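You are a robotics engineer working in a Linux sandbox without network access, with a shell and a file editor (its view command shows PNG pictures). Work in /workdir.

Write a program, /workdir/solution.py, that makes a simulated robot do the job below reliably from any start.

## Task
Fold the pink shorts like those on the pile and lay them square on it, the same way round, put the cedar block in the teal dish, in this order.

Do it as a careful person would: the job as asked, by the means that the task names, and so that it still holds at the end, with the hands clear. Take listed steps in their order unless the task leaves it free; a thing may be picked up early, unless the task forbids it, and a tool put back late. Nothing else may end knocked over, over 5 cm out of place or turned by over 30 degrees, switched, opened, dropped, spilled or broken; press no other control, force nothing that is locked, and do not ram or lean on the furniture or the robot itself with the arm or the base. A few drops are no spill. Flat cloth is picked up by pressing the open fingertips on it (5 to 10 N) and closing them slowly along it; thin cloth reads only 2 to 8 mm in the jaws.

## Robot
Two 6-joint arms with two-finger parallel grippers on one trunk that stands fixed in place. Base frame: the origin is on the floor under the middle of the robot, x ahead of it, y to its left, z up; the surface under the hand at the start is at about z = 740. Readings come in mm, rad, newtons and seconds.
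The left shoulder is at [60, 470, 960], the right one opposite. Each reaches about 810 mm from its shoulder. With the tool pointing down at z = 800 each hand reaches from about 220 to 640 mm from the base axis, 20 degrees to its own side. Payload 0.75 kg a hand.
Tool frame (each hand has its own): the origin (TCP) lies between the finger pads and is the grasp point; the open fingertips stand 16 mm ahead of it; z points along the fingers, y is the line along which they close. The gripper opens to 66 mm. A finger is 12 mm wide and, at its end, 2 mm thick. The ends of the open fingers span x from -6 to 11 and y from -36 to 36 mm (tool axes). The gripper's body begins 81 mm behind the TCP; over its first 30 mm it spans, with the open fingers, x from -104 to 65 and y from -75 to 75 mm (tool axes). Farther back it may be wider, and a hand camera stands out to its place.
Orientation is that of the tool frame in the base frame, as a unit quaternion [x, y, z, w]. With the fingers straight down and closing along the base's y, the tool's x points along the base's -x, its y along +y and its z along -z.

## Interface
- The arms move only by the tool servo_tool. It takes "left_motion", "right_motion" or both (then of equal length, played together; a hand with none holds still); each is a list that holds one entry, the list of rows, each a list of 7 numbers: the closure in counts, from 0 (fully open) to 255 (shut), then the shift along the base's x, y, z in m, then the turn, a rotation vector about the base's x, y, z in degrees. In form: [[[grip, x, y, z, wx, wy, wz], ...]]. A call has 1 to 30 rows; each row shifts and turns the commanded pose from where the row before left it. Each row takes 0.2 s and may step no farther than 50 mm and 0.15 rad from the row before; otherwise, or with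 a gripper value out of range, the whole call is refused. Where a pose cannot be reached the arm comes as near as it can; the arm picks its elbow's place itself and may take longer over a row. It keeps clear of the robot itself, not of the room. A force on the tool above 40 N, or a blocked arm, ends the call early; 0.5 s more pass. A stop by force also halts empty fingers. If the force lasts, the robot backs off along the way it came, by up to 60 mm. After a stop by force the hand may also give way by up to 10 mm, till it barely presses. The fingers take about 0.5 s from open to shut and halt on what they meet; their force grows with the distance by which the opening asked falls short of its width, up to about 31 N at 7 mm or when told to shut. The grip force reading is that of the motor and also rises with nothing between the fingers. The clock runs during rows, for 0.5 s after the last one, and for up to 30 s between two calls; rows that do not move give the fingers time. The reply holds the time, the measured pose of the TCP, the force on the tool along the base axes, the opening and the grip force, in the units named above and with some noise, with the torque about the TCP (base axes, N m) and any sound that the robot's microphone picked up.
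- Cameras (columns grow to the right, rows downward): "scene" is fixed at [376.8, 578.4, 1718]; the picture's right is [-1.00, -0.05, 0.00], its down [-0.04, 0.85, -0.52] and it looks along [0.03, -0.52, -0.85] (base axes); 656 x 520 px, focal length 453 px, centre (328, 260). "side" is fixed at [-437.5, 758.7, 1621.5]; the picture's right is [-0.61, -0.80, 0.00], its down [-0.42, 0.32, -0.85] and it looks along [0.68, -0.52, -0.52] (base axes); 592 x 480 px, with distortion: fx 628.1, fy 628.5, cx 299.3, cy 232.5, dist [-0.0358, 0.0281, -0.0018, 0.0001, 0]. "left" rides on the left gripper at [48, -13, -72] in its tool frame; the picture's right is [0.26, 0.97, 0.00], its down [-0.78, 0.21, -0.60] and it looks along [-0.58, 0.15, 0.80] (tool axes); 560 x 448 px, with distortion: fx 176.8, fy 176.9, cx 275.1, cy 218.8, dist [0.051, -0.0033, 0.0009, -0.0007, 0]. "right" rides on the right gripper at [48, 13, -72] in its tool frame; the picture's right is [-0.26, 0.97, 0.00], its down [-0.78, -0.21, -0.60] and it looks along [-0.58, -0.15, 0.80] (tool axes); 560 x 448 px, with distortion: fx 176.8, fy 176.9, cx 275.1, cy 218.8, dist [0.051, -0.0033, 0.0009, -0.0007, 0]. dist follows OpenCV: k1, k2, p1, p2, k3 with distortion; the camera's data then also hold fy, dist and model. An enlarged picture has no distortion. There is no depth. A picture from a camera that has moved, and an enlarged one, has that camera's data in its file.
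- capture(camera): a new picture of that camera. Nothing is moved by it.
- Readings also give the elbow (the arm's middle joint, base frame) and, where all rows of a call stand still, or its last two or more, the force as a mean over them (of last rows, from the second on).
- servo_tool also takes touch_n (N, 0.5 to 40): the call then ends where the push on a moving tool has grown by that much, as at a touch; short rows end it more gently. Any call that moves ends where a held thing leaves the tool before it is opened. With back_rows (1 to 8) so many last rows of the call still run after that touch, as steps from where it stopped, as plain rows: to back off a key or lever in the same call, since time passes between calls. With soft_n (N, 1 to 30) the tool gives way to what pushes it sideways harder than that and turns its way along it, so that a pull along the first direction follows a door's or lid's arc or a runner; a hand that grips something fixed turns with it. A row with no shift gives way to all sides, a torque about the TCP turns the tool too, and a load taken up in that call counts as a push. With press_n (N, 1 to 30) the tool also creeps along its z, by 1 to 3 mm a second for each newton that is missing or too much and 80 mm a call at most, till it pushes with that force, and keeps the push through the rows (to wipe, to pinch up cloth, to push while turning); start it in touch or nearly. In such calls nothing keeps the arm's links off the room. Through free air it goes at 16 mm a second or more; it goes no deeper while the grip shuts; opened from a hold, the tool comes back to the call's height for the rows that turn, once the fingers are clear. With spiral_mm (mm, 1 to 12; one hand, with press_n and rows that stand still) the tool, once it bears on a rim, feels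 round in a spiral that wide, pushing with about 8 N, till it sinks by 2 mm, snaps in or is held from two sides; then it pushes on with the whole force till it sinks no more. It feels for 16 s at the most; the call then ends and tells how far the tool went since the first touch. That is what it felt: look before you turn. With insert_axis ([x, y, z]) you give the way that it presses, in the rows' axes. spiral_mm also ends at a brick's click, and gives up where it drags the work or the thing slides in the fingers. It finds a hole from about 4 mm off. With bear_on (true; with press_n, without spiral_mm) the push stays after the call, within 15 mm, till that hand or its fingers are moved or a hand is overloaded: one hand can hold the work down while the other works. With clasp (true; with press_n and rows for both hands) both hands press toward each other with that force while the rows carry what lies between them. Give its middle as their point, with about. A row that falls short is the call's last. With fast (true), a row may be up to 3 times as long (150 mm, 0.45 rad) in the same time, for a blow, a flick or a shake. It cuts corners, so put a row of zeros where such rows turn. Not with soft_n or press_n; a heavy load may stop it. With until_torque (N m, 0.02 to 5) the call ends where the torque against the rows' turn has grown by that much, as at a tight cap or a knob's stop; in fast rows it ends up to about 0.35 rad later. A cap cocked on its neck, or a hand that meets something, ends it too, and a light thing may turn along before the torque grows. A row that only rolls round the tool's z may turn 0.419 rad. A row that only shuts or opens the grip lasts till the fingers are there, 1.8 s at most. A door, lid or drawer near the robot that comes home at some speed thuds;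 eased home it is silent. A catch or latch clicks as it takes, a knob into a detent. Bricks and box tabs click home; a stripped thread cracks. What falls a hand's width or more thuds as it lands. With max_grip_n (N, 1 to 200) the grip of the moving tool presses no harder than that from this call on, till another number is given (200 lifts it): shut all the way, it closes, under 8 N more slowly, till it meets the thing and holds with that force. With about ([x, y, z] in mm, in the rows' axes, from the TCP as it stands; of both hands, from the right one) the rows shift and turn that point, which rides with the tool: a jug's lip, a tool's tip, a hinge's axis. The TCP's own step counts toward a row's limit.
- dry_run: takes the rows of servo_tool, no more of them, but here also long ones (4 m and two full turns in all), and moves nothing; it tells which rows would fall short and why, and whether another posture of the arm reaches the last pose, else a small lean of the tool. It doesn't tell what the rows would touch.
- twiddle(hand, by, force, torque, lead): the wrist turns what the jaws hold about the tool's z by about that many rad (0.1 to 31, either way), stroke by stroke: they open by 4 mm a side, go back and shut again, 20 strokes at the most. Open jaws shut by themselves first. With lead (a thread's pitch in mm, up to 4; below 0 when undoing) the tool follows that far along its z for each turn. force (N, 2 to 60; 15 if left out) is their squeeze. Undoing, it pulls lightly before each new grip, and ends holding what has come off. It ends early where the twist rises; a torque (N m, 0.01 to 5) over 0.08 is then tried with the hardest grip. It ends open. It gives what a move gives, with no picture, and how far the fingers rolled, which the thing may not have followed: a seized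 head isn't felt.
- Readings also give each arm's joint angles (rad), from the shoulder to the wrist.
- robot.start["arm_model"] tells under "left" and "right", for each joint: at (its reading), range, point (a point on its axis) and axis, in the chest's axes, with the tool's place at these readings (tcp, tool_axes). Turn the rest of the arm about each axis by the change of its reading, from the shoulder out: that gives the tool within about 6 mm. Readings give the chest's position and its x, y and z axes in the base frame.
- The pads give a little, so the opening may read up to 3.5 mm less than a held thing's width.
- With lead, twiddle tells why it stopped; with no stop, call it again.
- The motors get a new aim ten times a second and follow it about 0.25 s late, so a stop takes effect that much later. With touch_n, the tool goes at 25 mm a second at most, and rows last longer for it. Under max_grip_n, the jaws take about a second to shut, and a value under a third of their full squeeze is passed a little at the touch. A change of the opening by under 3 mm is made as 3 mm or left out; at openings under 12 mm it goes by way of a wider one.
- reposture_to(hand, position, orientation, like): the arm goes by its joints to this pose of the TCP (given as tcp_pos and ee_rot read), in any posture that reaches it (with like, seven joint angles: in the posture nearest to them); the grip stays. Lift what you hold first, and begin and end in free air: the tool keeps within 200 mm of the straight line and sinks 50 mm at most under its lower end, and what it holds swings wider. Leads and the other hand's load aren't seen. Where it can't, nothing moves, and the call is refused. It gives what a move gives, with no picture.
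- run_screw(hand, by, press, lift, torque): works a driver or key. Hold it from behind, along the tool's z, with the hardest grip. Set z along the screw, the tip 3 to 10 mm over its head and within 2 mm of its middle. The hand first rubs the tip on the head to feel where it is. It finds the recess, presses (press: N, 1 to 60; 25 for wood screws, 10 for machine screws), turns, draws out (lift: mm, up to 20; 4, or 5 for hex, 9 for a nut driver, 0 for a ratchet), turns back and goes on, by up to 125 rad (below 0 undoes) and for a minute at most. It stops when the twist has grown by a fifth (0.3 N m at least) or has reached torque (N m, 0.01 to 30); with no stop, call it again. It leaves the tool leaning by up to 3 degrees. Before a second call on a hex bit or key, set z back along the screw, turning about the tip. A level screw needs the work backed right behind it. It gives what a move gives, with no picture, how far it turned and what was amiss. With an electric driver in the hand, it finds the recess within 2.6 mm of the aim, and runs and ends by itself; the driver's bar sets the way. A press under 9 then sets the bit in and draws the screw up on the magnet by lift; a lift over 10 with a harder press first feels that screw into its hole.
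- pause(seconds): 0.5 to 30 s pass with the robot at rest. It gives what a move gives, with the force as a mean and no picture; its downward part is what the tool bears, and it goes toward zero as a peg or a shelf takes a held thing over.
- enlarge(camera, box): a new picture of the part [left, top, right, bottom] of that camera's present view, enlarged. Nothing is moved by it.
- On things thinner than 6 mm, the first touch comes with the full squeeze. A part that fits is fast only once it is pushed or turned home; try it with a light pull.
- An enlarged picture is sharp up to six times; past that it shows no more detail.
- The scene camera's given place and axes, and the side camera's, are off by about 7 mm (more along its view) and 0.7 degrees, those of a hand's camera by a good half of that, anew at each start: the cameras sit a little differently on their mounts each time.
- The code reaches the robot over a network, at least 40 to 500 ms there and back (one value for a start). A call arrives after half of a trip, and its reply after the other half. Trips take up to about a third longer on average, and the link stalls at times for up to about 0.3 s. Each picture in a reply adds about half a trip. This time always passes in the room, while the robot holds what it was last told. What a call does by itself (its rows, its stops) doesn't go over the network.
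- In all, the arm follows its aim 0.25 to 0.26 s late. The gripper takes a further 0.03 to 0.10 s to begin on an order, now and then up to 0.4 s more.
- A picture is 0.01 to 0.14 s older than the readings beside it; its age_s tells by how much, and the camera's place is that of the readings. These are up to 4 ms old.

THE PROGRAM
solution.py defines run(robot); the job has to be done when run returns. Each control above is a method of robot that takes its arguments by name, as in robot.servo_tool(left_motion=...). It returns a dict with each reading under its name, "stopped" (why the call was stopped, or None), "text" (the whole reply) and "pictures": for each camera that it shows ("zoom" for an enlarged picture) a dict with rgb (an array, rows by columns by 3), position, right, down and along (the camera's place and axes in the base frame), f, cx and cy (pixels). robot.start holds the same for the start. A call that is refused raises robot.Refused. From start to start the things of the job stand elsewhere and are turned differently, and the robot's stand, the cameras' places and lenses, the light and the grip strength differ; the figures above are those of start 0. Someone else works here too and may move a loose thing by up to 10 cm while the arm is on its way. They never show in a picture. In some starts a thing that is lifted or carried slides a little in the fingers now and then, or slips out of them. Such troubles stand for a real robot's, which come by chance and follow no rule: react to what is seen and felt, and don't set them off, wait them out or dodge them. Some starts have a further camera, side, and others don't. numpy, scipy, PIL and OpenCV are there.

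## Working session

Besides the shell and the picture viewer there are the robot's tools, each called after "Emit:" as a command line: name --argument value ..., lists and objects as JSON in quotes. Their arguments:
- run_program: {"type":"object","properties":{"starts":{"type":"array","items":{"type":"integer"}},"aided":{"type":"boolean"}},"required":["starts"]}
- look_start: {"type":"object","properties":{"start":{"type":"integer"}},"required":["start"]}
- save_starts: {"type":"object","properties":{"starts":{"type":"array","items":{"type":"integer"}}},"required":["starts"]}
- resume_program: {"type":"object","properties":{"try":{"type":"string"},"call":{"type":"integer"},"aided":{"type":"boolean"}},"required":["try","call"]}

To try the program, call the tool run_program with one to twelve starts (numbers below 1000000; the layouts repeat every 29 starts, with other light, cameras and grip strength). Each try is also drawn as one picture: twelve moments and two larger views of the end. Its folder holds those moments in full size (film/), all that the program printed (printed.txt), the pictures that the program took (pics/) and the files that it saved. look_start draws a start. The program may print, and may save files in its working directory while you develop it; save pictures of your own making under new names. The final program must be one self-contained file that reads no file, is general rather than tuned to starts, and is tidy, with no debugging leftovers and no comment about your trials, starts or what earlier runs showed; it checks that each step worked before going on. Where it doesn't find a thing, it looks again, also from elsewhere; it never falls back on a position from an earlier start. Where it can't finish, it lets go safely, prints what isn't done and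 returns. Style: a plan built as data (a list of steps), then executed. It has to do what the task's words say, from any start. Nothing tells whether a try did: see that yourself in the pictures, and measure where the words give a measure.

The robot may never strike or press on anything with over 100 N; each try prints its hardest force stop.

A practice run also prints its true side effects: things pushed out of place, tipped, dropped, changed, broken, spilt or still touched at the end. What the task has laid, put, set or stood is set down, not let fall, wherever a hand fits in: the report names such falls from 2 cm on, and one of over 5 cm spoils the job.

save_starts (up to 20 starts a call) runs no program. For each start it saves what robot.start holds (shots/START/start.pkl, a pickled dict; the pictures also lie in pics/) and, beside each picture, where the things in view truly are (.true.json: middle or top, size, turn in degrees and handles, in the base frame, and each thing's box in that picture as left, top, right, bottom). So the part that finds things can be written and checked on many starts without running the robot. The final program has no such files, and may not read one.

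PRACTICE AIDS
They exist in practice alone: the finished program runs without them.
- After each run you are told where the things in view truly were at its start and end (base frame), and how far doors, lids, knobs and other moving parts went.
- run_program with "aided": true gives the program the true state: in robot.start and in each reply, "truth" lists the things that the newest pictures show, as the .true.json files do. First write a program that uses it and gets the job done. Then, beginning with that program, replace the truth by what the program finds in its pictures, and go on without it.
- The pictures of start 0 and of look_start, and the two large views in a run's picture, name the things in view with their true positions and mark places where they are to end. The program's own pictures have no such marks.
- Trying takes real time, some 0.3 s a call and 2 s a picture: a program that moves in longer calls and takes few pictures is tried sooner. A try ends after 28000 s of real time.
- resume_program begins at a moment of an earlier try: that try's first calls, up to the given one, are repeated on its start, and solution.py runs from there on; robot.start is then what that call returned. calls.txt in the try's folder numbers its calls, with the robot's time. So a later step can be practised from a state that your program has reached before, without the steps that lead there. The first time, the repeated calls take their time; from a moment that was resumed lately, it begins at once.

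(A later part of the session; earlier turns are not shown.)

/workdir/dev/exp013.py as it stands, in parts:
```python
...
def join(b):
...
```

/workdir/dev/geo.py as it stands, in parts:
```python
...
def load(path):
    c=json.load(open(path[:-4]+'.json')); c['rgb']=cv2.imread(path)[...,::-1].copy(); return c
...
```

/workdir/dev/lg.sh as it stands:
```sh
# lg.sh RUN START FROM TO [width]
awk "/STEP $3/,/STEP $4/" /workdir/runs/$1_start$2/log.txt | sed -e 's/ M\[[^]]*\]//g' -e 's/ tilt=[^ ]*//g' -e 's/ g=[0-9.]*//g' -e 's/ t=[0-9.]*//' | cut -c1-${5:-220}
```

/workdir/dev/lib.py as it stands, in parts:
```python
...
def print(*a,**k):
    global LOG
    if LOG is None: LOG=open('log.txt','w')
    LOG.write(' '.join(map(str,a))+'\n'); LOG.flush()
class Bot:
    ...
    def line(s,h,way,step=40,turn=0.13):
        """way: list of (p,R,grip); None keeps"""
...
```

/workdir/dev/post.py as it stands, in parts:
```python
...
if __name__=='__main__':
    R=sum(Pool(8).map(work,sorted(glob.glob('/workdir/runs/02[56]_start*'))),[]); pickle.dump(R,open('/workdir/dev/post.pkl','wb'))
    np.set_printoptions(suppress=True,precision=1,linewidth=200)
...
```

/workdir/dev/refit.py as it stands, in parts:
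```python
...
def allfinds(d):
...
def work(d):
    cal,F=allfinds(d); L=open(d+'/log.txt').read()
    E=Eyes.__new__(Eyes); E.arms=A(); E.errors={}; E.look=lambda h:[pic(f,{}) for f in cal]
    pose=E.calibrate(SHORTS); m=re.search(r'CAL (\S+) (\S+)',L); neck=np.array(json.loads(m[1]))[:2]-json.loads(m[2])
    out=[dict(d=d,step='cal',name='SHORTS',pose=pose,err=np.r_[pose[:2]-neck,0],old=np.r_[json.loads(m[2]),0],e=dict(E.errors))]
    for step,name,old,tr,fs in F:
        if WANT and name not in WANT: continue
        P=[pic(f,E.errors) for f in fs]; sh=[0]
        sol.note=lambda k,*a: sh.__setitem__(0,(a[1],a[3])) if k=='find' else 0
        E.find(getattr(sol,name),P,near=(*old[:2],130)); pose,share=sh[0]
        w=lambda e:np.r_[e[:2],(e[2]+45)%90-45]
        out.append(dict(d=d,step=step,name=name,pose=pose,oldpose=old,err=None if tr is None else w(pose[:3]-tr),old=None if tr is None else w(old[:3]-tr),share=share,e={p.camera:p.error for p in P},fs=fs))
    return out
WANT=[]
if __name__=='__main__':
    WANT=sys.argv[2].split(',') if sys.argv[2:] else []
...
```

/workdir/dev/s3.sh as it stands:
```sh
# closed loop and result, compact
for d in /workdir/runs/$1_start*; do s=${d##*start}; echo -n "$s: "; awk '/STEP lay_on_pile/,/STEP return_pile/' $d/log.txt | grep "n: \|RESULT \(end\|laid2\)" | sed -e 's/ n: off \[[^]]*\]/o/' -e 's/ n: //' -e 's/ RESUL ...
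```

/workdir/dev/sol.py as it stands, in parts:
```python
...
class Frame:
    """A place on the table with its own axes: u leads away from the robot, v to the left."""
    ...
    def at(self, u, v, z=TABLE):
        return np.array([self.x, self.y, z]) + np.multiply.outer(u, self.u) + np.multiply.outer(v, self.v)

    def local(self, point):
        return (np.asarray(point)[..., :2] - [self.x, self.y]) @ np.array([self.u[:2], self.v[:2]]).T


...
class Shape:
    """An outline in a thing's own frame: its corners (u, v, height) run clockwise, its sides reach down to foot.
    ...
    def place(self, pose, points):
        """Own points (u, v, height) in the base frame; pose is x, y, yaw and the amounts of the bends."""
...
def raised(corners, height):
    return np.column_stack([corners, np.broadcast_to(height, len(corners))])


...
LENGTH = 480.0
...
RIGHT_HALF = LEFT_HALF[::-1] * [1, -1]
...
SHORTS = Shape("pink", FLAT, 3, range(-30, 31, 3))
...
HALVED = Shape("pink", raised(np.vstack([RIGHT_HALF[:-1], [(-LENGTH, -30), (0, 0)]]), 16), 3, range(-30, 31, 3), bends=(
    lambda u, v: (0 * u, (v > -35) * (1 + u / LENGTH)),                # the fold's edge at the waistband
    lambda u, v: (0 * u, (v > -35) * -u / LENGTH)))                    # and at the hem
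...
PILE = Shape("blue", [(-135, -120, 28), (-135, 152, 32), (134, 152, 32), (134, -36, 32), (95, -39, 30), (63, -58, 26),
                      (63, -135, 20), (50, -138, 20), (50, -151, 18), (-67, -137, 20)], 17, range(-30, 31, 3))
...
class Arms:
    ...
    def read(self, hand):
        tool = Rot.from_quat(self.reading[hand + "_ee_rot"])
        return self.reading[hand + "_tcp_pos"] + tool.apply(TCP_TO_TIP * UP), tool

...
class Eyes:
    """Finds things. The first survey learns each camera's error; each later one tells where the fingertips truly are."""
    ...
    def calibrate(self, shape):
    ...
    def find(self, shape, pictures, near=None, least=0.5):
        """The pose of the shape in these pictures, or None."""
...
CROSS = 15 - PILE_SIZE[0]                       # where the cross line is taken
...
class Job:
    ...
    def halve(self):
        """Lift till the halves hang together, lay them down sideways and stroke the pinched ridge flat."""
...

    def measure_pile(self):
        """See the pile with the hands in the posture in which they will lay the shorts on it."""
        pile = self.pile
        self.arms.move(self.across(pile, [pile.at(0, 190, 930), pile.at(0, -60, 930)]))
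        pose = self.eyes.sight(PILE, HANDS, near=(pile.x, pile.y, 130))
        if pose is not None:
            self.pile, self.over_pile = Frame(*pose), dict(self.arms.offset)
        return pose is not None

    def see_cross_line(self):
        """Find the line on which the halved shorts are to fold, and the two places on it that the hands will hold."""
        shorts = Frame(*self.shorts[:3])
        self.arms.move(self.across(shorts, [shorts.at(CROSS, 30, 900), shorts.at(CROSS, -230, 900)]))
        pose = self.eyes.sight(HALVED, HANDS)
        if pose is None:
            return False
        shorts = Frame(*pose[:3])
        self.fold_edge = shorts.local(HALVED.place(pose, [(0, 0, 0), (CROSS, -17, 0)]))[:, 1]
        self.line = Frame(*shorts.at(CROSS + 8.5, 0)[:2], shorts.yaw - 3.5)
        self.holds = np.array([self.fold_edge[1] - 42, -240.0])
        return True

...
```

View /workdir/dev/v.png

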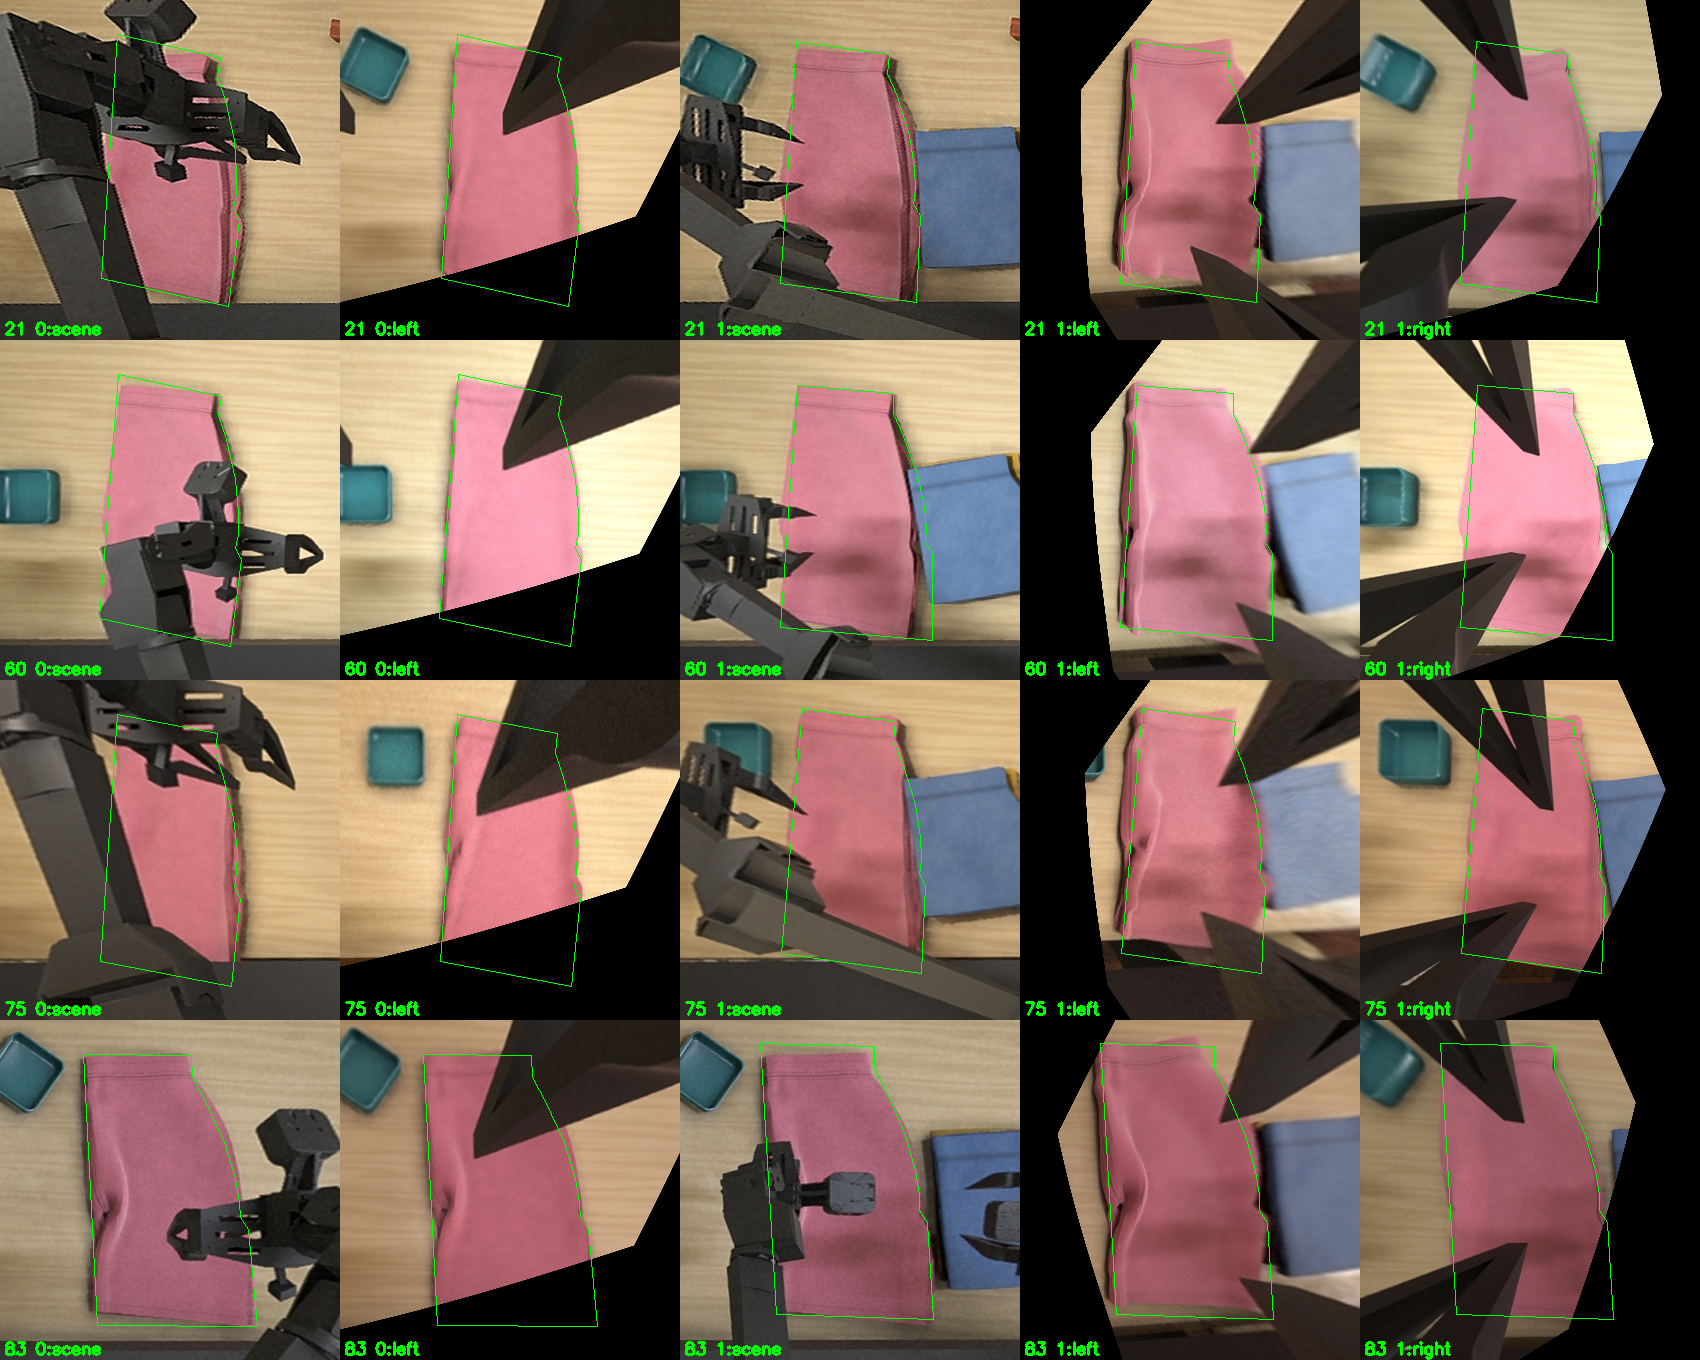

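```bash
cd /workdir; cat dev/foldgeo.py; python3 - <<'E'
import json,glob
for d in sorted(glob.glob('/workdir/runs/026_start*')):
    c=json.load(open(glob.glob(d+'/pics/*_scene.json')[0])); print(d[-7:],[round(x) for x in c['position']],len(glob.glob(d+'/pics/*_side.png'))>0)
E
bash dev/s3.sh 026
```

```text
import re,glob,sys,json,numpy as np
np.set_printoptions(linewidth=200,suppress=True)
rows=[]
for d in sorted(sum([glob.glob(f'/workdir/runs/{r}_start*') for r in sys.argv[1:]],[])):
    L=open(d+'/log.txt').read().split('\n')
    def snap(tag,last=True):
        c=[l for l in L if l.startswith(' SNAP '+tag+' ')]
        if not c: return None
        p=c[-1].split(); return np.array(json.loads(p[3])+[json.loads(p[4])],float)
    H=snap('halved'); res=[l for l in L if l.startswith(' RESULT end')]
    if H is None or not res: continue
    R=np.array(json.loads(res[-1].split()[3]),float); R2=np.array(json.loads([l for l in L if l.startswith(' RESULT laid2')][-1].split()[3]),float)
    i=[k for k,l in enumerate(L) if l.startswith('STEP take_across')][0]
    sh=[l for l in L[i:] if ' pinch:' in l and ' l[' in l and ' r[' in l][-1]
    l,r=[np.array(json.loads(re.search(' '+h+r'(\[[^]]*\])',sh).group(1)),float)[:2] for h in 'lr']
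    fit=json.loads([x for x in L if 'FIND HALVED' in x][-1].split()[2])
    v=(l-r)/np.linalg.norm(l-r); u=np.array([v[1],-v[0]])
    q=(H[:,:2]-l)@np.array([u,v]).T; q[:,0]=abs(q[:,0])
    hem=q[:2].mean(0); W=q[2:4].mean(0); S=q[4]
    ang=lambda S,W:np.degrees(np.arctan2(W[0]-S[0],S[1]-W[1]))
    f=lambda R:np.array([R[:2,0].mean(),R[:2,1].mean()-R[4,1],R[4,0],R[2:4,0].mean(),R[2:4,1].mean()-R[4,1]])
    lw=[x for x in L[i:] if 'lay_on_pile:' in x][2]
    print(d[-11:].strip('/s').ljust(12),'pred hem u,dv | S u | W u,dv',np.array([hem[0],hem[1]-S[1],S[0],W[0],W[1]-S[1]]).round().astype(int),'Sv',int(S[1]),'laid',f(R2).round().astype(int),'end',f(R).round().astype(int),'Sv',int(R[4,1]),'Hv',int(R[:2,1].min()),re.findall(r'w=([\d.]+)',lw),np.round(fit[2:]))
    rows.append(np.r_[hem[0],hem[1]-S[1],S[0],W[0],W[1]-S[1],f(R2),f(R)])
A=np.array(rows); print(A.mean(0).round()); print(A.std(0).round()); print(np.corrcoef(A[:,1],A[:,6])[0,1],np.corrcoef(A[:,1],A[:,11])[0,1])
start19 [749, -698, 1514] True
start21 [162, -889, 1622] True
start26 [252, -827, 1450] True
_start3 [511, 742, 1590] True
start60 [379, -1087, 1942] True
start70 [693, 715, 1445] True
start71 [426, -644, 1667] True
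start73 [-4, -757, 1628] True
start75 [66, -834, 1588] True
start76 [-255, -591, 1904] True
start80 [-196, 446, 2106] True
start83 [390, 628, 1634] True
19: o 38 -7 -0.6; o 28 -11 -2.8; o 20 -13 -4.8; o 8 -12 -6.1; o 5 -10 -6.6; pulled [54. 42.] aside 10; laid2  [[155,-309,1],[160,-322,11],[279,-216,2],[268,-193,34],[299,-19,7]] 64.0 [404,-215] 14.0 125 lay_on_pile:874 t=133.9 l[212,-131,794] e[3,8,-12] F[3,-11,-6] w=26.4 g=0.0 M[-0.16,-0.22,0.05] a[1.6,-1.3,-0.8] tilt=-8.4 r[253,-310,803] e[-5,-3,7] F[-6,-5,2] w=25.9 g=0.1 M[0.05,-0.2,0.02] a[0.2,1.3,0.2] tilt=11.2 !! left hand out of reach, approached as far as the arm can: row 4 (row 4: the arm would meet the robot's body; short by 6.0 mm and 0.035 rad) end  [[154,-309,1],[160,-322,10],[278,-206,4],[263,-180,35],[285,-8,8]] 35.0 pile [404,-215] 14.0 o 0 -12 -4.3; 
21: o 21 -2 0.3; o 13 -2 -0.2; o 8 -3 -3.2; o 7 -1 -5.7; o 3 -1 -4.8; pulled [54. 31.] aside -5; laid2  [[178,-304,1],[202,-312,10],[286,-210,-11],[290,-191,26],[298,-15,2]] 58.0 [382,-207] 5.0 end  [[177,-304,1],[202,-311,9],[286,-208,-11],[289,-189,28],[296,-13,4]] 31.0 pile [382,-208] 5.0 o 4 -2 -4.2; 
26: o 17 -18 -4.4; o 12 -18 -4.5; o 10 -14 -1.4; o 6 -11 -1.0; o 2 -9 -1.0; pulled [54. 32.] aside 14; laid2  [[202,-301,-1],[204,-308,12],[290,-197,2],[255,-197,30],[279,-21,35]] 54.0 [416,-191] 11.0 end  [[202,-301,-1],[204,-307,12],[288,-195,2],[253,-198,26],[275,-13,28]] 30.0 pile [416,-191] 11.0 o 2 -8 -0.1; 
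3: o 8 11 4.2; o 2 9 3.2; o -2 7 2.7; pulled [11. 19.] aside -4; laid2  [[182,-263,2],[204,-302,14],[282,-177,0],[282,-169,26],[258,18,4]] 70.0 [413,-219] 7.0 end  [[182,-263,2],[204,-302,13],[275,-173,3],[266,-157,34],[245,21,8]] 34.0 pile [413,-219] 7.0 o -5 12 3.7; 
60: o 28 -12 0.2; o 21 -11 -0.2; o 17 -7 -4.6; o 8 -6 -5.0; o 5 -6 -5.0; pulled [54. 42.] aside 12; laid2  [[192,-304,1],[209,-300,7],[278,-213,-8],[284,-210,27],[303,-26,13]] 46.0 [400,-197] 10.0 end  [[192,-304,1],[209,-300,7],[276,-208,-2],[278,-198,30],[289,-17,19]] 31.0 pile [400,-197] 10.0 o 2 -7 -2.7; 
70: o 32 -1 -2.0; o 22 -2 -2.6; o 12 -3 -2.0; o 3 -4 -2.8; o 2 -4 -2.8; pulled [54. 38.] aside -4; laid2  [[166,-278,1],[184,-317,13],[277,-203,0],[275,-182,23],[271,-6,4]] 56.0 [418,-197] 10.0 end  [[166,-278,1],[184,-317,12],[276,-202,1],[270,-175,29],[266,-4,7]] 33.0 pile [418,-197] 10.0 o 3 -1 -2.1; 
71: o 14 8 -1.6; o 5 5 -2.1; o -0 4 -1.2; pulled [31. 15.] aside -12; laid2  [[170,-287,1],[180,-331,0],[288,-165,-16],[286,-195,10],[274,0,20]] 58.0 [370,-227] 6.0 end  [[170,-287,1],[181,-331,-1],[289,-164,-11],[281,-189,18],[262,6,23]] 41.0 pile [370,-227] 6.0 o -1 7 -0.4; 
73: o 23 -7 0.8; o 18 -6 -0.8; o 11 -3 -1.8; o 4 -2 -1.4; o 1 -2 -1.1; pulled [54. 39.] aside 7; laid2  [[203,-313,-17],[218,-322,-25],[263,-223,5],[263,-226,32],[295,-37,12]] 44.0 [411,-240] 9.0 end  [[203,-313,-17],[220,-321,-26],[264,-214,9],[252,-203,42],[274,-21,18]] 42.0 pile [410,-240] 9.0 o -10 -1 2.1; 
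75: o 19 -16 -0.3; o 17 -12 -2.6; o 14 -9 -3.9; o 7 -8 -4.1; o 4 -7 -3.7; pulled [54. 39.] aside 14; laid2  [[177,-315,-1],[188,-314,17],[283,-187,1],[286,-199,25],[293,-7,18]] 51.0 [421,-231] 9.0 end  [[178,-316,0],[189,-313,17],[283,-185,2],[281,-188,35],[284,-3,25]] 41.0 pile [420,-231] 9.0 o 2 -4 -1.6; 
76: o 20 1 2.6; o 12 1 2.2; o 2 1 -0.3; pulled [30. 28.] aside 4; laid2  [[202,-295,1],[212,-301,13],[272,-206,0],[273,-194,31],[283,-14,13]] 57.0 [422,-213] 8.0 end  [[201,-294,1],[212,-301,13],[272,-206,1],[272,-195,30],[282,-14,13]] 38.0 pile [422,-213] 8.0 o -2 -1 -1.1; 
80: o 18 11 4.7; o 13 10 3.3; o 3 7 1.6; o -3 5 1.4; pulled [28. 33.] aside -6; laid2  [[151,-291,2],[176,-316,13],[278,-162,-6],[285,-187,3],[272,6,20]] 53.0 [412,-239] 4.0 end  [[151,-291,2],[178,-313,11],[262,-145,1],[257,-157,30],[214,33,10]] 43.0 pile [411,-239] 4.0 o -23 10 7.6; 
83: o 26 -12 5.7; o 11 -4 3.8; o 1 -5 2.3; o -3 -6 1.6; pulled [27. 32.] aside 14; laid2  [[175,-322,-18],[181,-335,-17],[272,-197,0],[273,-191,36],[278,-8,8]] 50.0 [404,-240] 4.0 end  [[176,-323,-17],[182,-335,-14],[266,-190,2],[264,-176,33],[259,5,9]] 33.0 pile [403,-240] 4.0 o -8 2 4.7; 
```

```bash
cd /workdir; for s in 80 3 83 73 26 76 21 60 70 71 75 19; do echo "== $s"; bash dev/lg.sh 026 $s lay_on_pile see_packet 200 | grep -v "n: \|RESULT\|SNAP\|STEP" | tail -4 | head -3 | sed -e 's/^[0-9]* lay_on_pile:[0-9]* //' -e 's/ a\[[^]]*\]//g' | cut -c1-110; done
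```

```text
== 80
l[328,-155,798] e[21,10,4] F[-1,11,5] w=7.4 r[311,-325,794] e[0,-1,0] F[8,7,-4] w=6.2 
l[308,-161,794] e[2,4,0] F[-4,9,3] w=24.2 r[308,-327,793] e[-3,-2,-1] F[6,4,0] w=26.4 
l[259,-158,793] e[11,10,-13] F[4,-4,-3] w=24.5 r[247,-330,799] e[-4,-2,3] F[-7,-4,1] w=26.4 
== 3
l[328,-154,790] e[5,6,-4] F[-6,17,4] w=6.4 r[330,-302,797] e[-1,-1,3] F[9,6,-4] w=6.9 
l[321,-158,791] e[-2,3,-3] F[-1,2,3] w=25.5 r[329,-302,797] e[-2,-2,3] F[7,5,-5] w=26.0 
l[266,-160,790] e[2,7,-16] F[2,-3,-2] w=25.5 r[269,-307,802] e[-3,0,6] F[-6,-4,2] w=26.0 
== 83
l[317,-148,798] e[16,3,4] F[8,-9,3] w=4.9 r[306,-312,796] e[0,2,2] F[9,6,-3] w=7.0 
l[305,-149,794] e[5,2,0] F[4,-7,2] w=26.1 r[305,-314,795] e[-1,0,1] F[4,3,-4] w=25.9 
l[240,-152,797] e[-2,2,-9] F[-1,2,-1] w=26.5 r[244,-320,799] e[-3,-2,3] F[-5,-3,0] w=25.9 
== 73
l[306,-167,797] e[22,4,3] F[10,-15,3] w=4.0 r[320,-324,796] e[0,1,2] F[8,5,-5] w=4.4 
l[286,-169,792] e[2,2,-2] F[2,-4,2] w=26.4 r[319,-325,796] e[-1,0,2] F[4,1,0] w=26.4 
l[225,-173,791] e[0,6,-15] F[-1,1,-4] w=26.4 r[259,-335,800] e[-2,-2,4] F[-6,-3,0] w=26.4 
== 26
l[314,-119,796] e[27,9,2] F[11,-13,3] w=6.7 r[332,-257,795] e[-1,-1,1] F[8,7,-4] w=6.4 
l[317,-119,798] e[29,9,4] F[-1,5,0] w=26.1 r[331,-258,795] e[-2,-2,1] F[4,3,0] w=26.4 
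l[227,-133,793] e[-3,6,-13] F[2,-6,-5] w=26.1 r[273,-267,802] e[-2,-1,6] F[-7,-4,2] w=26.4 
== 76
l[321,-122,782] e[10,8,-12] F[9,-14,-4] w=6.8 r[335,-291,796] e[0,-1,2] F[10,6,-4] w=7.5 
l[321,-122,783] e[10,8,-11] F[2,-4,0] w=25.8 r[335,-291,796] e[0,-1,2] F[1,2,1] w=26.5 
l[253,-131,790] e[0,6,-16] F[4,-11,-6] w=25.8 r[273,-299,803] e[-4,-1,7] F[-7,-5,1] w=25.5 
== 21
l[278,-116,796] e[17,7,2] F[1,6,5] w=5.7 r[295,-277,795] e[-2,4,1] F[6,9,-5] w=7.0 
l[262,-120,794] e[2,4,0] F[2,-2,3] w=25.5 r[296,-280,795] e[-1,0,1] F[4,3,-4] w=26.0 
l[210,-121,797] e[9,8,-9] F[-1,7,0] w=25.2 r[237,-287,800] e[-1,-1,4] F[-5,-4,1] w=26.0 
== 60
l[285,-108,794] e[21,10,0] F[3,2,3] w=8.6 r[305,-271,794] e[2,-1,0] F[9,7,-5] w=6.4 
l[266,-114,793] e[2,4,-1] F[1,-2,2] w=27.0 r[303,-271,794] e[0,-1,0] F[4,4,-6] w=26.5 
l[210,-120,793] e[4,8,-13] F[3,-5,-5] w=26.5 r[243,-282,800] e[-2,-2,4] F[-5,-6,1] w=26.4 
== 70
l[304,-119,789] e[19,9,-5] F[8,-8,-1] w=8.5 r[328,-280,796] e[0,-1,2] F[8,6,-4] w=7.9 
l[286,-124,787] e[1,4,-7] F[3,-6,-2] w=16.9 r[328,-280,797] e[1,-1,3] F[3,3,-1] w=25.9 
l[227,-132,791] e[0,6,-15] F[2,-4,-5] w=25.9 r[267,-291,801] e[-3,-2,5] F[-6,-6,1] w=25.9 
== 71
l[270,-147,793] e[9,7,-1] F[-2,15,3] w=6.5 r[292,-316,795] e[0,0,1] F[6,6,-5] w=6.3 
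l[272,-146,793] e[10,7,-1] F[1,-1,0] w=26.4 r[292,-317,795] e[-1,0,1] F[2,0,-1] w=26.3 
l[202,-153,790] e[-1,7,-16] F[3,-9,-5] w=25.6 r[232,-323,799] e[-2,-1,3] F[-5,-3,1] w=26.3 
== 75
l[307,-142,794] e[25,8,0] F[10,-12,2] w=8.1 r[325,-301,794] e[1,-2,0] F[9,4,-6] w=7.8 
l[283,-147,789] e[0,4,-5] F[4,-7,-1] w=26.1 r[324,-301,794] e[1,-2,0] F[7,4,-5] w=25.8 
l[224,-153,790] e[-1,7,-16] F[2,-7,-6] w=25.8 r[264,-312,800] e[-2,-3,4] F[-7,-4,2] w=25.8 
== 19
l[283,-119,795] e[17,7,1] F[8,-13,0] w=4.3 r[313,-297,798] e[-2,-2,4] F[8,7,-4] w=7.0 
l[268,-122,792] e[2,4,-2] F[2,-6,-1] w=26.6 r[313,-297,798] e[-3,-2,4] F[4,2,-5] w=26.1 
l[212,-131,794] e[3,8,-12] F[3,-11,-6] w=26.4 r[253,-310,803] e[-5,-3,7] F[-6,-5,2] w=25.9 !! left hand out of
```

```bash
cd /workdir; python3 dev/mv.py pack 4 400 026 end
```

```text
(no output)
```

View /workdir/dev/v.png

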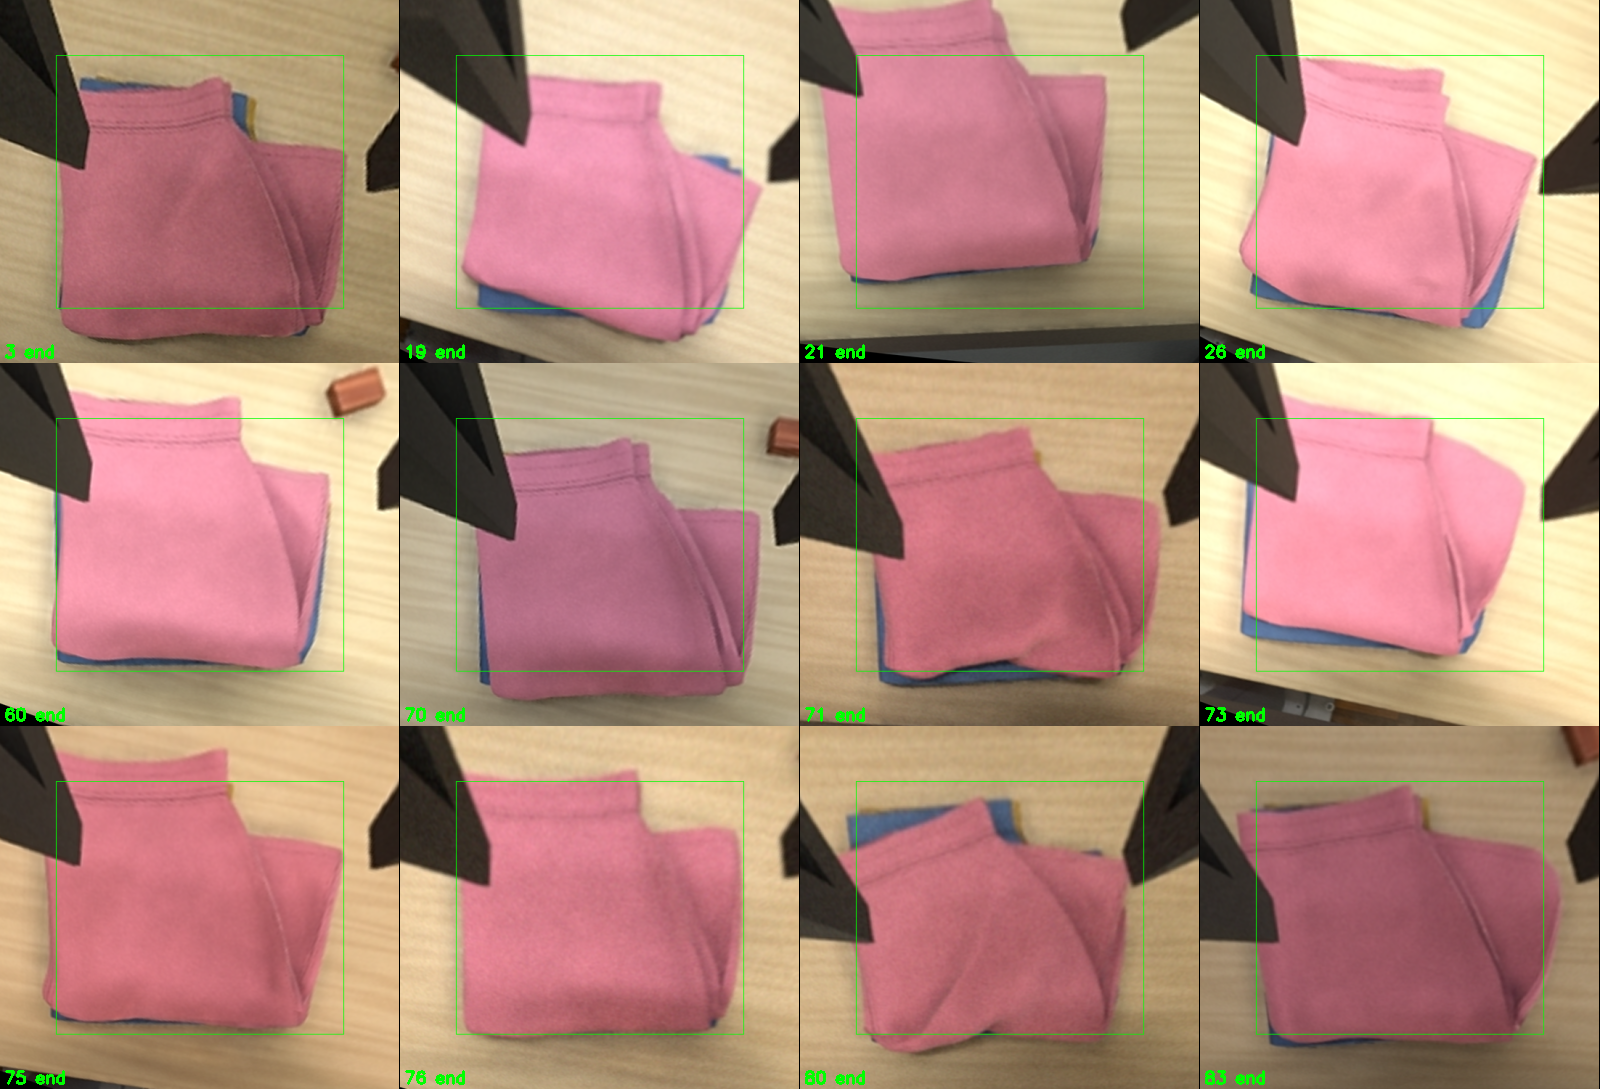

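```bash
cd /workdir; python3 - <<'E'
import pickle,numpy as np,glob,re,json
np.set_printoptions(suppress=True,precision=1,linewidth=200)
R=pickle.load(open('/workdir/dev/refit.pkl','rb'))
import collections
G=collections.defaultdict(list)
for r in R:
    if r['name']=='BLOCK' and r['err'] is not None: G[r['d'][-7:]].append(r)
for d,g in G.items(): print(d,len(g),' '.join(f"{list(r['e'])[0][0]}{np.round(r['err']).astype(int).tolist()}{r['share']:.1f}".replace(' ','') for r in g[:8]))
for d in sorted(glob.glob('runs/026_start*')):
    L=[l for l in open(d+'/log.txt') if ' push:' in l]; n=[re.search(r'push:(\d+)',l)[1] for l in L]; k=sorted(set(n))
    z=lambda l:json.loads(re.search(r' r(\[[^]]*\])',l)[1])[2]-740; e=lambda l:json.loads(re.search(r' e(\[[^]]*\])',l)[1])[2]
    s=''
    for l,i in zip(L,n):
        if i==k[0]: s+=f' |{z(l)}({e(l)})'
        elif i==k[1]: s+=f' {z(l)}'
    print(d[-7:],s)
E
```

```text
start19 9 r[3,-6,-1]1.0 r[4,-6,-2]1.0 r[3,-7,-1]1.0 r[4,-7,-3]1.0 r[3,-7,0]1.0 r[3,-6,0]1.0 l[3,-8,1]1.0 l[-1,-5,15]0.8
start21 59 r[-10,4,23]0.6 r[4,1,1]1.0 r[2,4,2]1.0 r[2,5,-1]1.0 l[1,3,0]1.0 l[-2,4,0]0.8 l[6,2,2]1.0 l[3,2,2]1.0
start26 5 r[2,0,0]1.0 r[3,0,-1]1.0 l[3,0,-1]1.0 l[-2,-5,-1]0.9 l[6,8,2]1.0
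_start3 5 r[-9,3,3]1.0 r[-8,2,-1]1.0 l[-9,5,0]1.0 l[-8,6,0]1.0 l[-4,-2,0]1.0
start60 5 r[-2,3,-1]1.0 r[-5,5,-1]1.0 l[-7,3,0]1.0 l[-8,2,2]0.8 l[-5,8,3]1.0
start70 5 r[-1,-1,-1]1.0 r[-2,-4,0]0.7 l[-2,1,0]1.0 l[-2,0,-1]1.0 l[-2,-3,4]1.0
start71 5 r[-5,-2,2]1.0 r[-6,-2,0]1.0 l[-5,-3,-1]1.0 l[-4,0,-2]1.0 l[-6,1,0]1.0
start73 5 r[-2,-5,1]1.0 r[0,-2,1]1.0 l[-2,-3,0]1.0 l[-2,-3,-2]1.0 l[4,6,4]1.0
start75 9 r[-1,5,-1]1.0 r[-1,2,-1]1.0 r[-1,4,0]1.0 r[-2,3,0]1.0 l[-5,8,-3]1.0 l[-3,9,0]0.8 l[-5,7,1]1.0 l[-2,8,1]0.9
start76 5 r[-2,2,-2]1.0 r[-4,4,-2]1.0 l[-1,3,-4]1.0 l[-3,5,0]1.0 l[-3,1,-3]1.0
start80 9 r[-7,-5,0]1.0 r[-7,-4,2]1.0 r[-8,-4,1]1.0 r[-6,-4,1]1.0 l[-4,-4,-2]1.0 l[-6,-5,-1]1.0 l[-4,-4,0]1.0 l[-4,-3,0]1.0
start83 5 r[-5,-6,0]1.0 r[-8,-4,2]1.0 l[-6,-6,2]1.0 l[-5,-3,1]1.0 l[-2,-4,3]1.0
start19  |3(0) 3 5 7 |8(5) 5 7 8 |9(-3) 2 6 8 |9(-3) 5 8 9 |6(3) 2 2 2
start21  |5(2) 4 5 5 |8(5) 7 5 5 |11(-1) 1 2 8 |3(-9) 7 8 9
start26  |5(2) 2 3 5 |8(5) 7 6 6 |11(-1) 1 0 5 |3(-9) 5 6 8
_start3  |9(6) 6 6 6 |13(1) 7 2 3 |3(-9) 7 8 8
start60  |5(2) 5 5 5 |8(5) 7 6 5 |8(-4) 0 2 8 |0(-12) 7 9 10 |0(-3) 0 0 7
start70  |6(3) 2 4 4 |9(6) 6 6 5 |10(-2) 3 3 6 |9(-3) 3 7 8
start71  |4(1) 5 5 6 |7(4) 6 4 5 |5(-7) 1 5 8 |3(-9) 3 9 8
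start73  |-1(-4) 0 6 5 |7(4) 1 2 8 |14(2) 11 11 12 |22(10) 20 22 |22(10) 22 |25(13) |27(15) |26(14)
start75  |2(-1) 2 3 5 |7(4) 4 5 6 |10(-2) 0 3 7 |6(-6) 4 7 9
start76  |6(3) 5 5 6 |10(7) 6 6 6 |12(0) 0 4 8 |5(-7) 7 8 10 |1(-2) 1 1 7
start80  |9(6) 5 4 5 |11(-1) 1 4 8
start83  |4(1) 4 4 5 |5(2) 3 7 6 |12(0) 0 2 7 |7(-5) 5 9 8 |2(-1) 2 2 2
```

```bash
cd /workdir; python3 - <<'E'
import cv2,numpy as np
ims=[cv2.resize(cv2.imread(f'runs/026_start{s}/pics/000_{c}.png'),(480,384)) for s in (19,60,76,80,70,83) for c in('scene','side')]
cv2.imwrite('dev/v.png',np.vstack([np.hstack(ims[i:i+4]) for i in range(0,12,4)]))
E
```

```text
(no output)
```

View /workdir/dev/v.png

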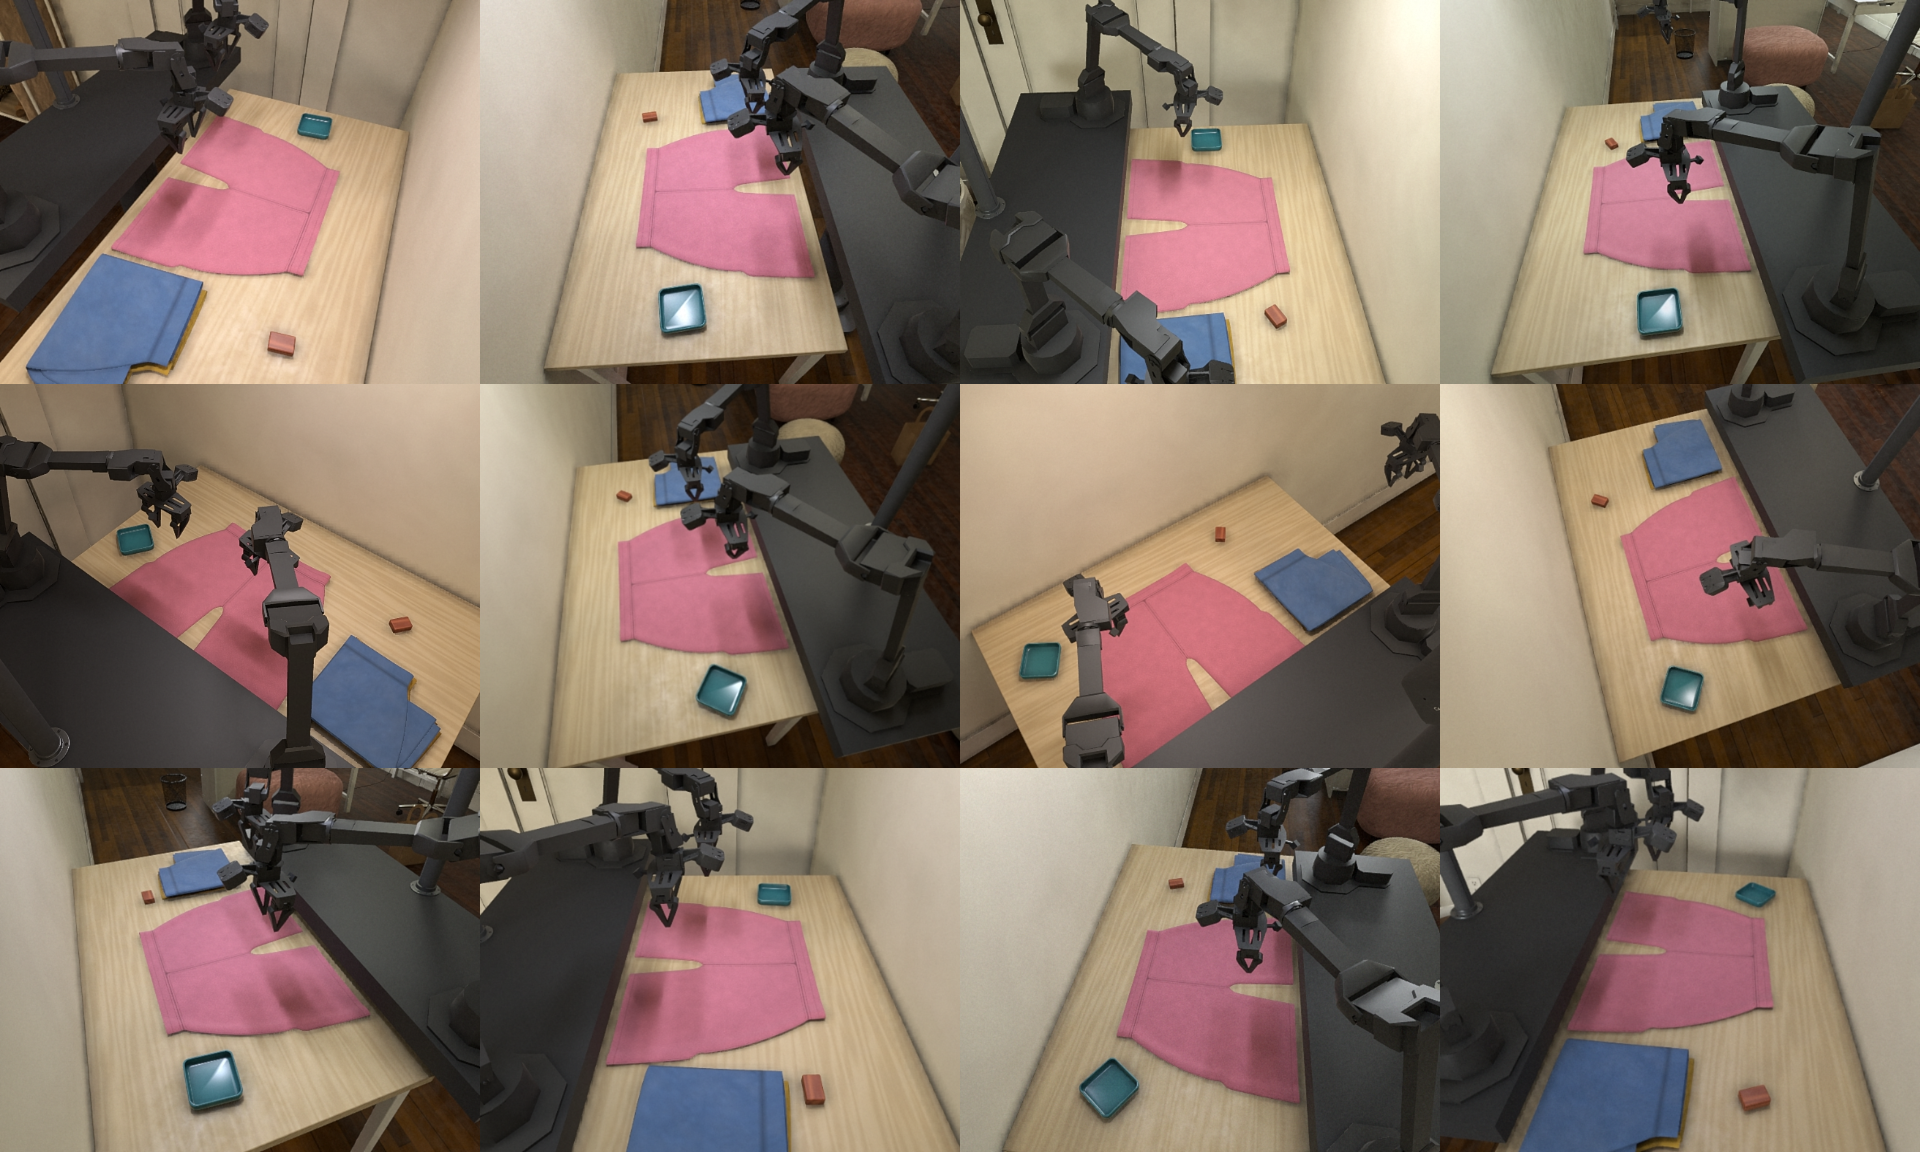

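```bash
cd /workdir; cat > dev/halvefit.py <<'E'
import sys,glob,json,re,numpy as np,pickle
sys.path.insert(0,'/workdir/dev')
import sol; from sol import *; from refit import *
np.set_printoptions(suppress=True,precision=1,linewidth=200)
def prep(d):
    cal,F=allfinds(d); L=open(d+'/log.txt').read()
    E=Eyes.__new__(Eyes); E.arms=A(); E.errors={}; E.look=lambda h:[pic(f,{}) for f in cal]
    pose=E.calibrate(SHORTS); m=re.search(r'CAL (\S+) (\S+)',L); neck=np.array(json.loads(m[1]))[:2]-json.loads(m[2])
    fs=[f[4] for f in F if f[0]=='see_cross_line']; s=re.search(r'SNAP halved \d+ (\S+) (\S+)',L)
    if not fs or not s: return None
    H=np.array(json.loads(s[1])+[json.loads(s[2])],float)[:,:2]
    off=[f for f in F if f[0]=='measure_pile'][-1]; P=[pic(f,E.errors) for f in off[4]]; p=E.find(PILE,P)
    return d,E.errors,fs[-1],H+(p[:2]-off[3][:2])
if __name__=='__main__':
    R=[r for r in Pool(2).map(prep,sorted(glob.glob('/workdir/runs/02[56]_start*'))) if r]; pickle.dump(R,open('/workdir/dev/halve.pkl','wb'))
E
time python3 dev/halvefit.py
cat > dev/halve2.py <<'E'
import sys,numpy as np,pickle
sys.path.insert(0,'/workdir/dev')
import sol; from sol import *; from refit import *
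np.set_printoptions(suppress=True,precision=0,linewidth=200)
R=pickle.load(open('/workdir/dev/halve.pkl','rb'))
C=np.vstack([RIGHT_HALF[:-1], [(-LENGTH, -30), (0, 0)]]); b=HALVED.bends[:2]
slant=lambda u,v:((u>-50)*v/200,0*u); hem=lambda u,v:(1.0*(u<-470),0*u); hs=lambda u,v:((u<-470)*(v+170)/150,0*u); bow=lambda u,v:(0*u,(v>-35)*np.sin(-u/LENGTH*np.pi))
V={'old':Shape('pink',raised(C,16),3,range(-30,31,3),b),'slant':Shape('pink',raised(C,16),3,range(-30,31,3),b+(slant,)),'all':Shape('pink',raised(C,16),3,range(-30,31,3),b+(slant,hem,hs,bow))}
def work(a):
    d,errors,fs,H=a; out={}
    for k,(S,cams) in {**{k:(S,('scene','side')) for k,S in V.items()},'all1':(V['all'],('scene',))}.items():
        E=Eyes.__new__(Eyes); P=[pic(f,errors) for f in fs if f[:-4].split('_')[-1] in cams]; pose=E.find(S,P,least=0)
        f=Frame(*pose[:3]); mid=S.place(pose,(0,-100,0)); line=Frame(*f.at(f.local(mid)[0]+CROSS+8.5,0)[:2],f.yaw-3.5); q=line.local(H)
        edge=line.local(S.place(pose,[(0,0,0),(CROSS,-17,0)]))[:,1]
        out[k]=np.r_[q[4,0],q[2:4,0].mean(),q[2:,0].max(),q[:2,1].min()-q[4,1],q[:2,1].mean()-q[4,1],q[4,1]-edge[0],edge[1]-edge[0]]
    return out
O=Pool(2).map(work,R)
for r,o in zip(R,O): print(r[0][-11:],o['old'],o['all'])
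for k in O[0]: A_=np.array([o[k] for o in O]); print(k,A_.mean(0),np.round(A_.std(0),1).tolist())
E
time python3 dev/halve2.py
```

```text
026_start19 [ 245.  265.  265. -320. -319.   -3.  -34.] [ 244.  265.  265. -321. -320.    3.  -22.]
026_start21 [ 239.  247.  275. -333. -332.    4.  -41.] [ 236.  245.  274. -338. -336.    9.  -38.]
026_start26 [ 245.  267.  271. -315. -311.   -6.  -34.] [ 244.  267.  271. -316. -312.   -1.  -23.]
/026_start3 [ 251.  264.  268. -317. -311.   -3.  -27.] [ 248.  267.  271. -332. -327.   -0.  -26.]
026_start60 [ 250.  227.  272. -316. -315.   -3.  -34.] [ 249.  227.  272. -319. -318.   -0.  -31.]
026_start70 [ 247.  244.  271. -319. -313.   -9.  -32.] [ 246.  245.  272. -323. -316.   -3.  -25.]
026_start71 [ 252.  218.  264. -330. -319.   -4.  -31.] [ 253.  219.  266. -332. -321.   -2.  -30.]
026_start73 [ 242.  261.  269. -318. -312.  -10.  -33.] [ 239.  261.  269. -323. -317.   -5.  -23.]
026_start75 [ 252.  259.  271. -291. -289.   -6.  -20.] [ 244.  266.  278. -328. -326.   -6.  -41.]
026_start76 [ 251.  236.  263. -314. -308.   -7.  -28.] [ 252.  236.  264. -315. -309.   -6.  -26.]
026_start80 [ 248.  221.  265. -306. -303.   -7.  -24.] [ 247.  221.  265. -308. -305.   -4.  -21.]
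026_start83 [ 255.  234.  266. -301. -296.   -7.  -23.] [ 246.  238.  272. -338. -334.   -5.  -39.]
old [ 248.  245.  268. -315. -311.   -5.  -30.] [4.5, 17.1, 3.4, 11.1, 10.6, 3.4, 5.7]
slant [ 242.  243.  267. -326. -322.   -6.  -36.] [5.5, 18.0, 5.3, 8.4, 8.3, 4.5, 5.4]
all [ 246.  246.  270. -324. -320.   -2.  -29.] [4.5, 17.6, 3.9, 9.0, 9.1, 4.1, 6.8]
all1 [ 246.  246.  269. -322. -318.   -4.  -29.] [4.8, 17.5, 4.2, 14.0, 14.7, 5.1, 6.2]
real	1m13.553s
user	2m20.181s
sys	0m3.939s

real	0m23.549s
user	0m42.410s
sys	0m2.009s
```

```bash
cd /workdir; python3 dev/foldgeo.py 026 | cut -c1-190 | sed -e "s/pred hem u,dv | S u | W u,dv//"
```

```text
026_start19   [ 191 -318  244  263 -181] Sv 66 laid [ 158 -296  299  274 -186] end [ 157 -308  285  270 -185] Sv -8 Hv -322 ['4.3', '7.0'] [-8. -5. 10.]
026_start21   [ 196 -336  235  244 -159] Sv 86 laid [ 190 -293  298  288 -186] end [ 190 -294  296  288 -186] Sv -13 Hv -311 ['5.5', '7.0'] [ -9. -10.  -8.]
026_start26   [ 165 -326  234  264 -186] Sv 83 laid [ 203 -284  279  272 -176] end [ 203 -291  275  270 -184] Sv -13 Hv -307 ['6.3', '6.4'] [ -9. -10. -19.]
026_start3    [ 196 -336  241  264 -186] Sv 84 laid [ 193 -300  258  282 -191] end [ 193 -304  245  270 -186] Sv 21 Hv -302 ['6.4', '6.9'] [ 0. -8. -3.]
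026_start60   [ 205 -317  244  222 -158] Sv 70 laid [ 200 -276  303  281 -186] end [ 200 -285  289  277 -186] Sv -17 Hv -304 ['7.4', '6.4'] [ -9.  -6. -22.]
026_start70   [ 200 -333  235  238 -141] Sv 73 laid [ 175 -292  271  276 -186] end [ 175 -294  266  273 -184] Sv -4 Hv -317 ['7.9', '7.9'] [ -4. -25.   1.]
026_start71   [ 193 -337  244  216 -163] Sv 83 laid [ 175 -309  274  287 -180] end [ 176 -315  262  285 -182] Sv 6 Hv -331 ['6.4', '6.3'] [-1. -7.  3.]
026_start73   [ 220 -307  227  244 -179] Sv 67 laid [ 210 -280  295  263 -188] end [ 212 -296  274  258 -188] Sv -21 Hv -321 ['4.0', '4.4'] [ -6. -17. -15.]
026_start75   [ 184 -341  239  267 -185] Sv 84 laid [ 182 -308  293  284 -186] end [ 184 -312  284  282 -184] Sv -3 Hv -316 ['7.8', '7.8'] [-10.  -8. -26.]
026_start76   [ 209 -313  247  233 -147] Sv 72 laid [ 207 -284  283  272 -186] end [ 206 -284  282  272 -186] Sv -14 Hv -301 ['6.8', '7.5'] [  0. -11.  -3.]
026_start80   [ 200 -326  243  225 -160] Sv 76 laid [ 164 -310  272  282 -180] end [ 164 -335  214  260 -184] Sv 33 Hv -313 ['7.7', '6.2'] [-0. -2. 15.]
026_start83   [ 193 -369  214  219 -153] Sv 96 laid [ 178 -320  278  272 -186] end [ 179 -334  259  265 -188] Sv 5 Hv -335 ['4.9', '7.0'] [ -6.  15. -22.]
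[ 196. -330.  237.  242. -167.  186. -296.  284.  278. -185.  187. -304.  269.  273. -185.]
[13. 16.  9. 18. 15. 16. 13. 13.  7.  4. 16. 16. 22.  9.  2.]
0.8047727894440573 0.6191465714361777
```

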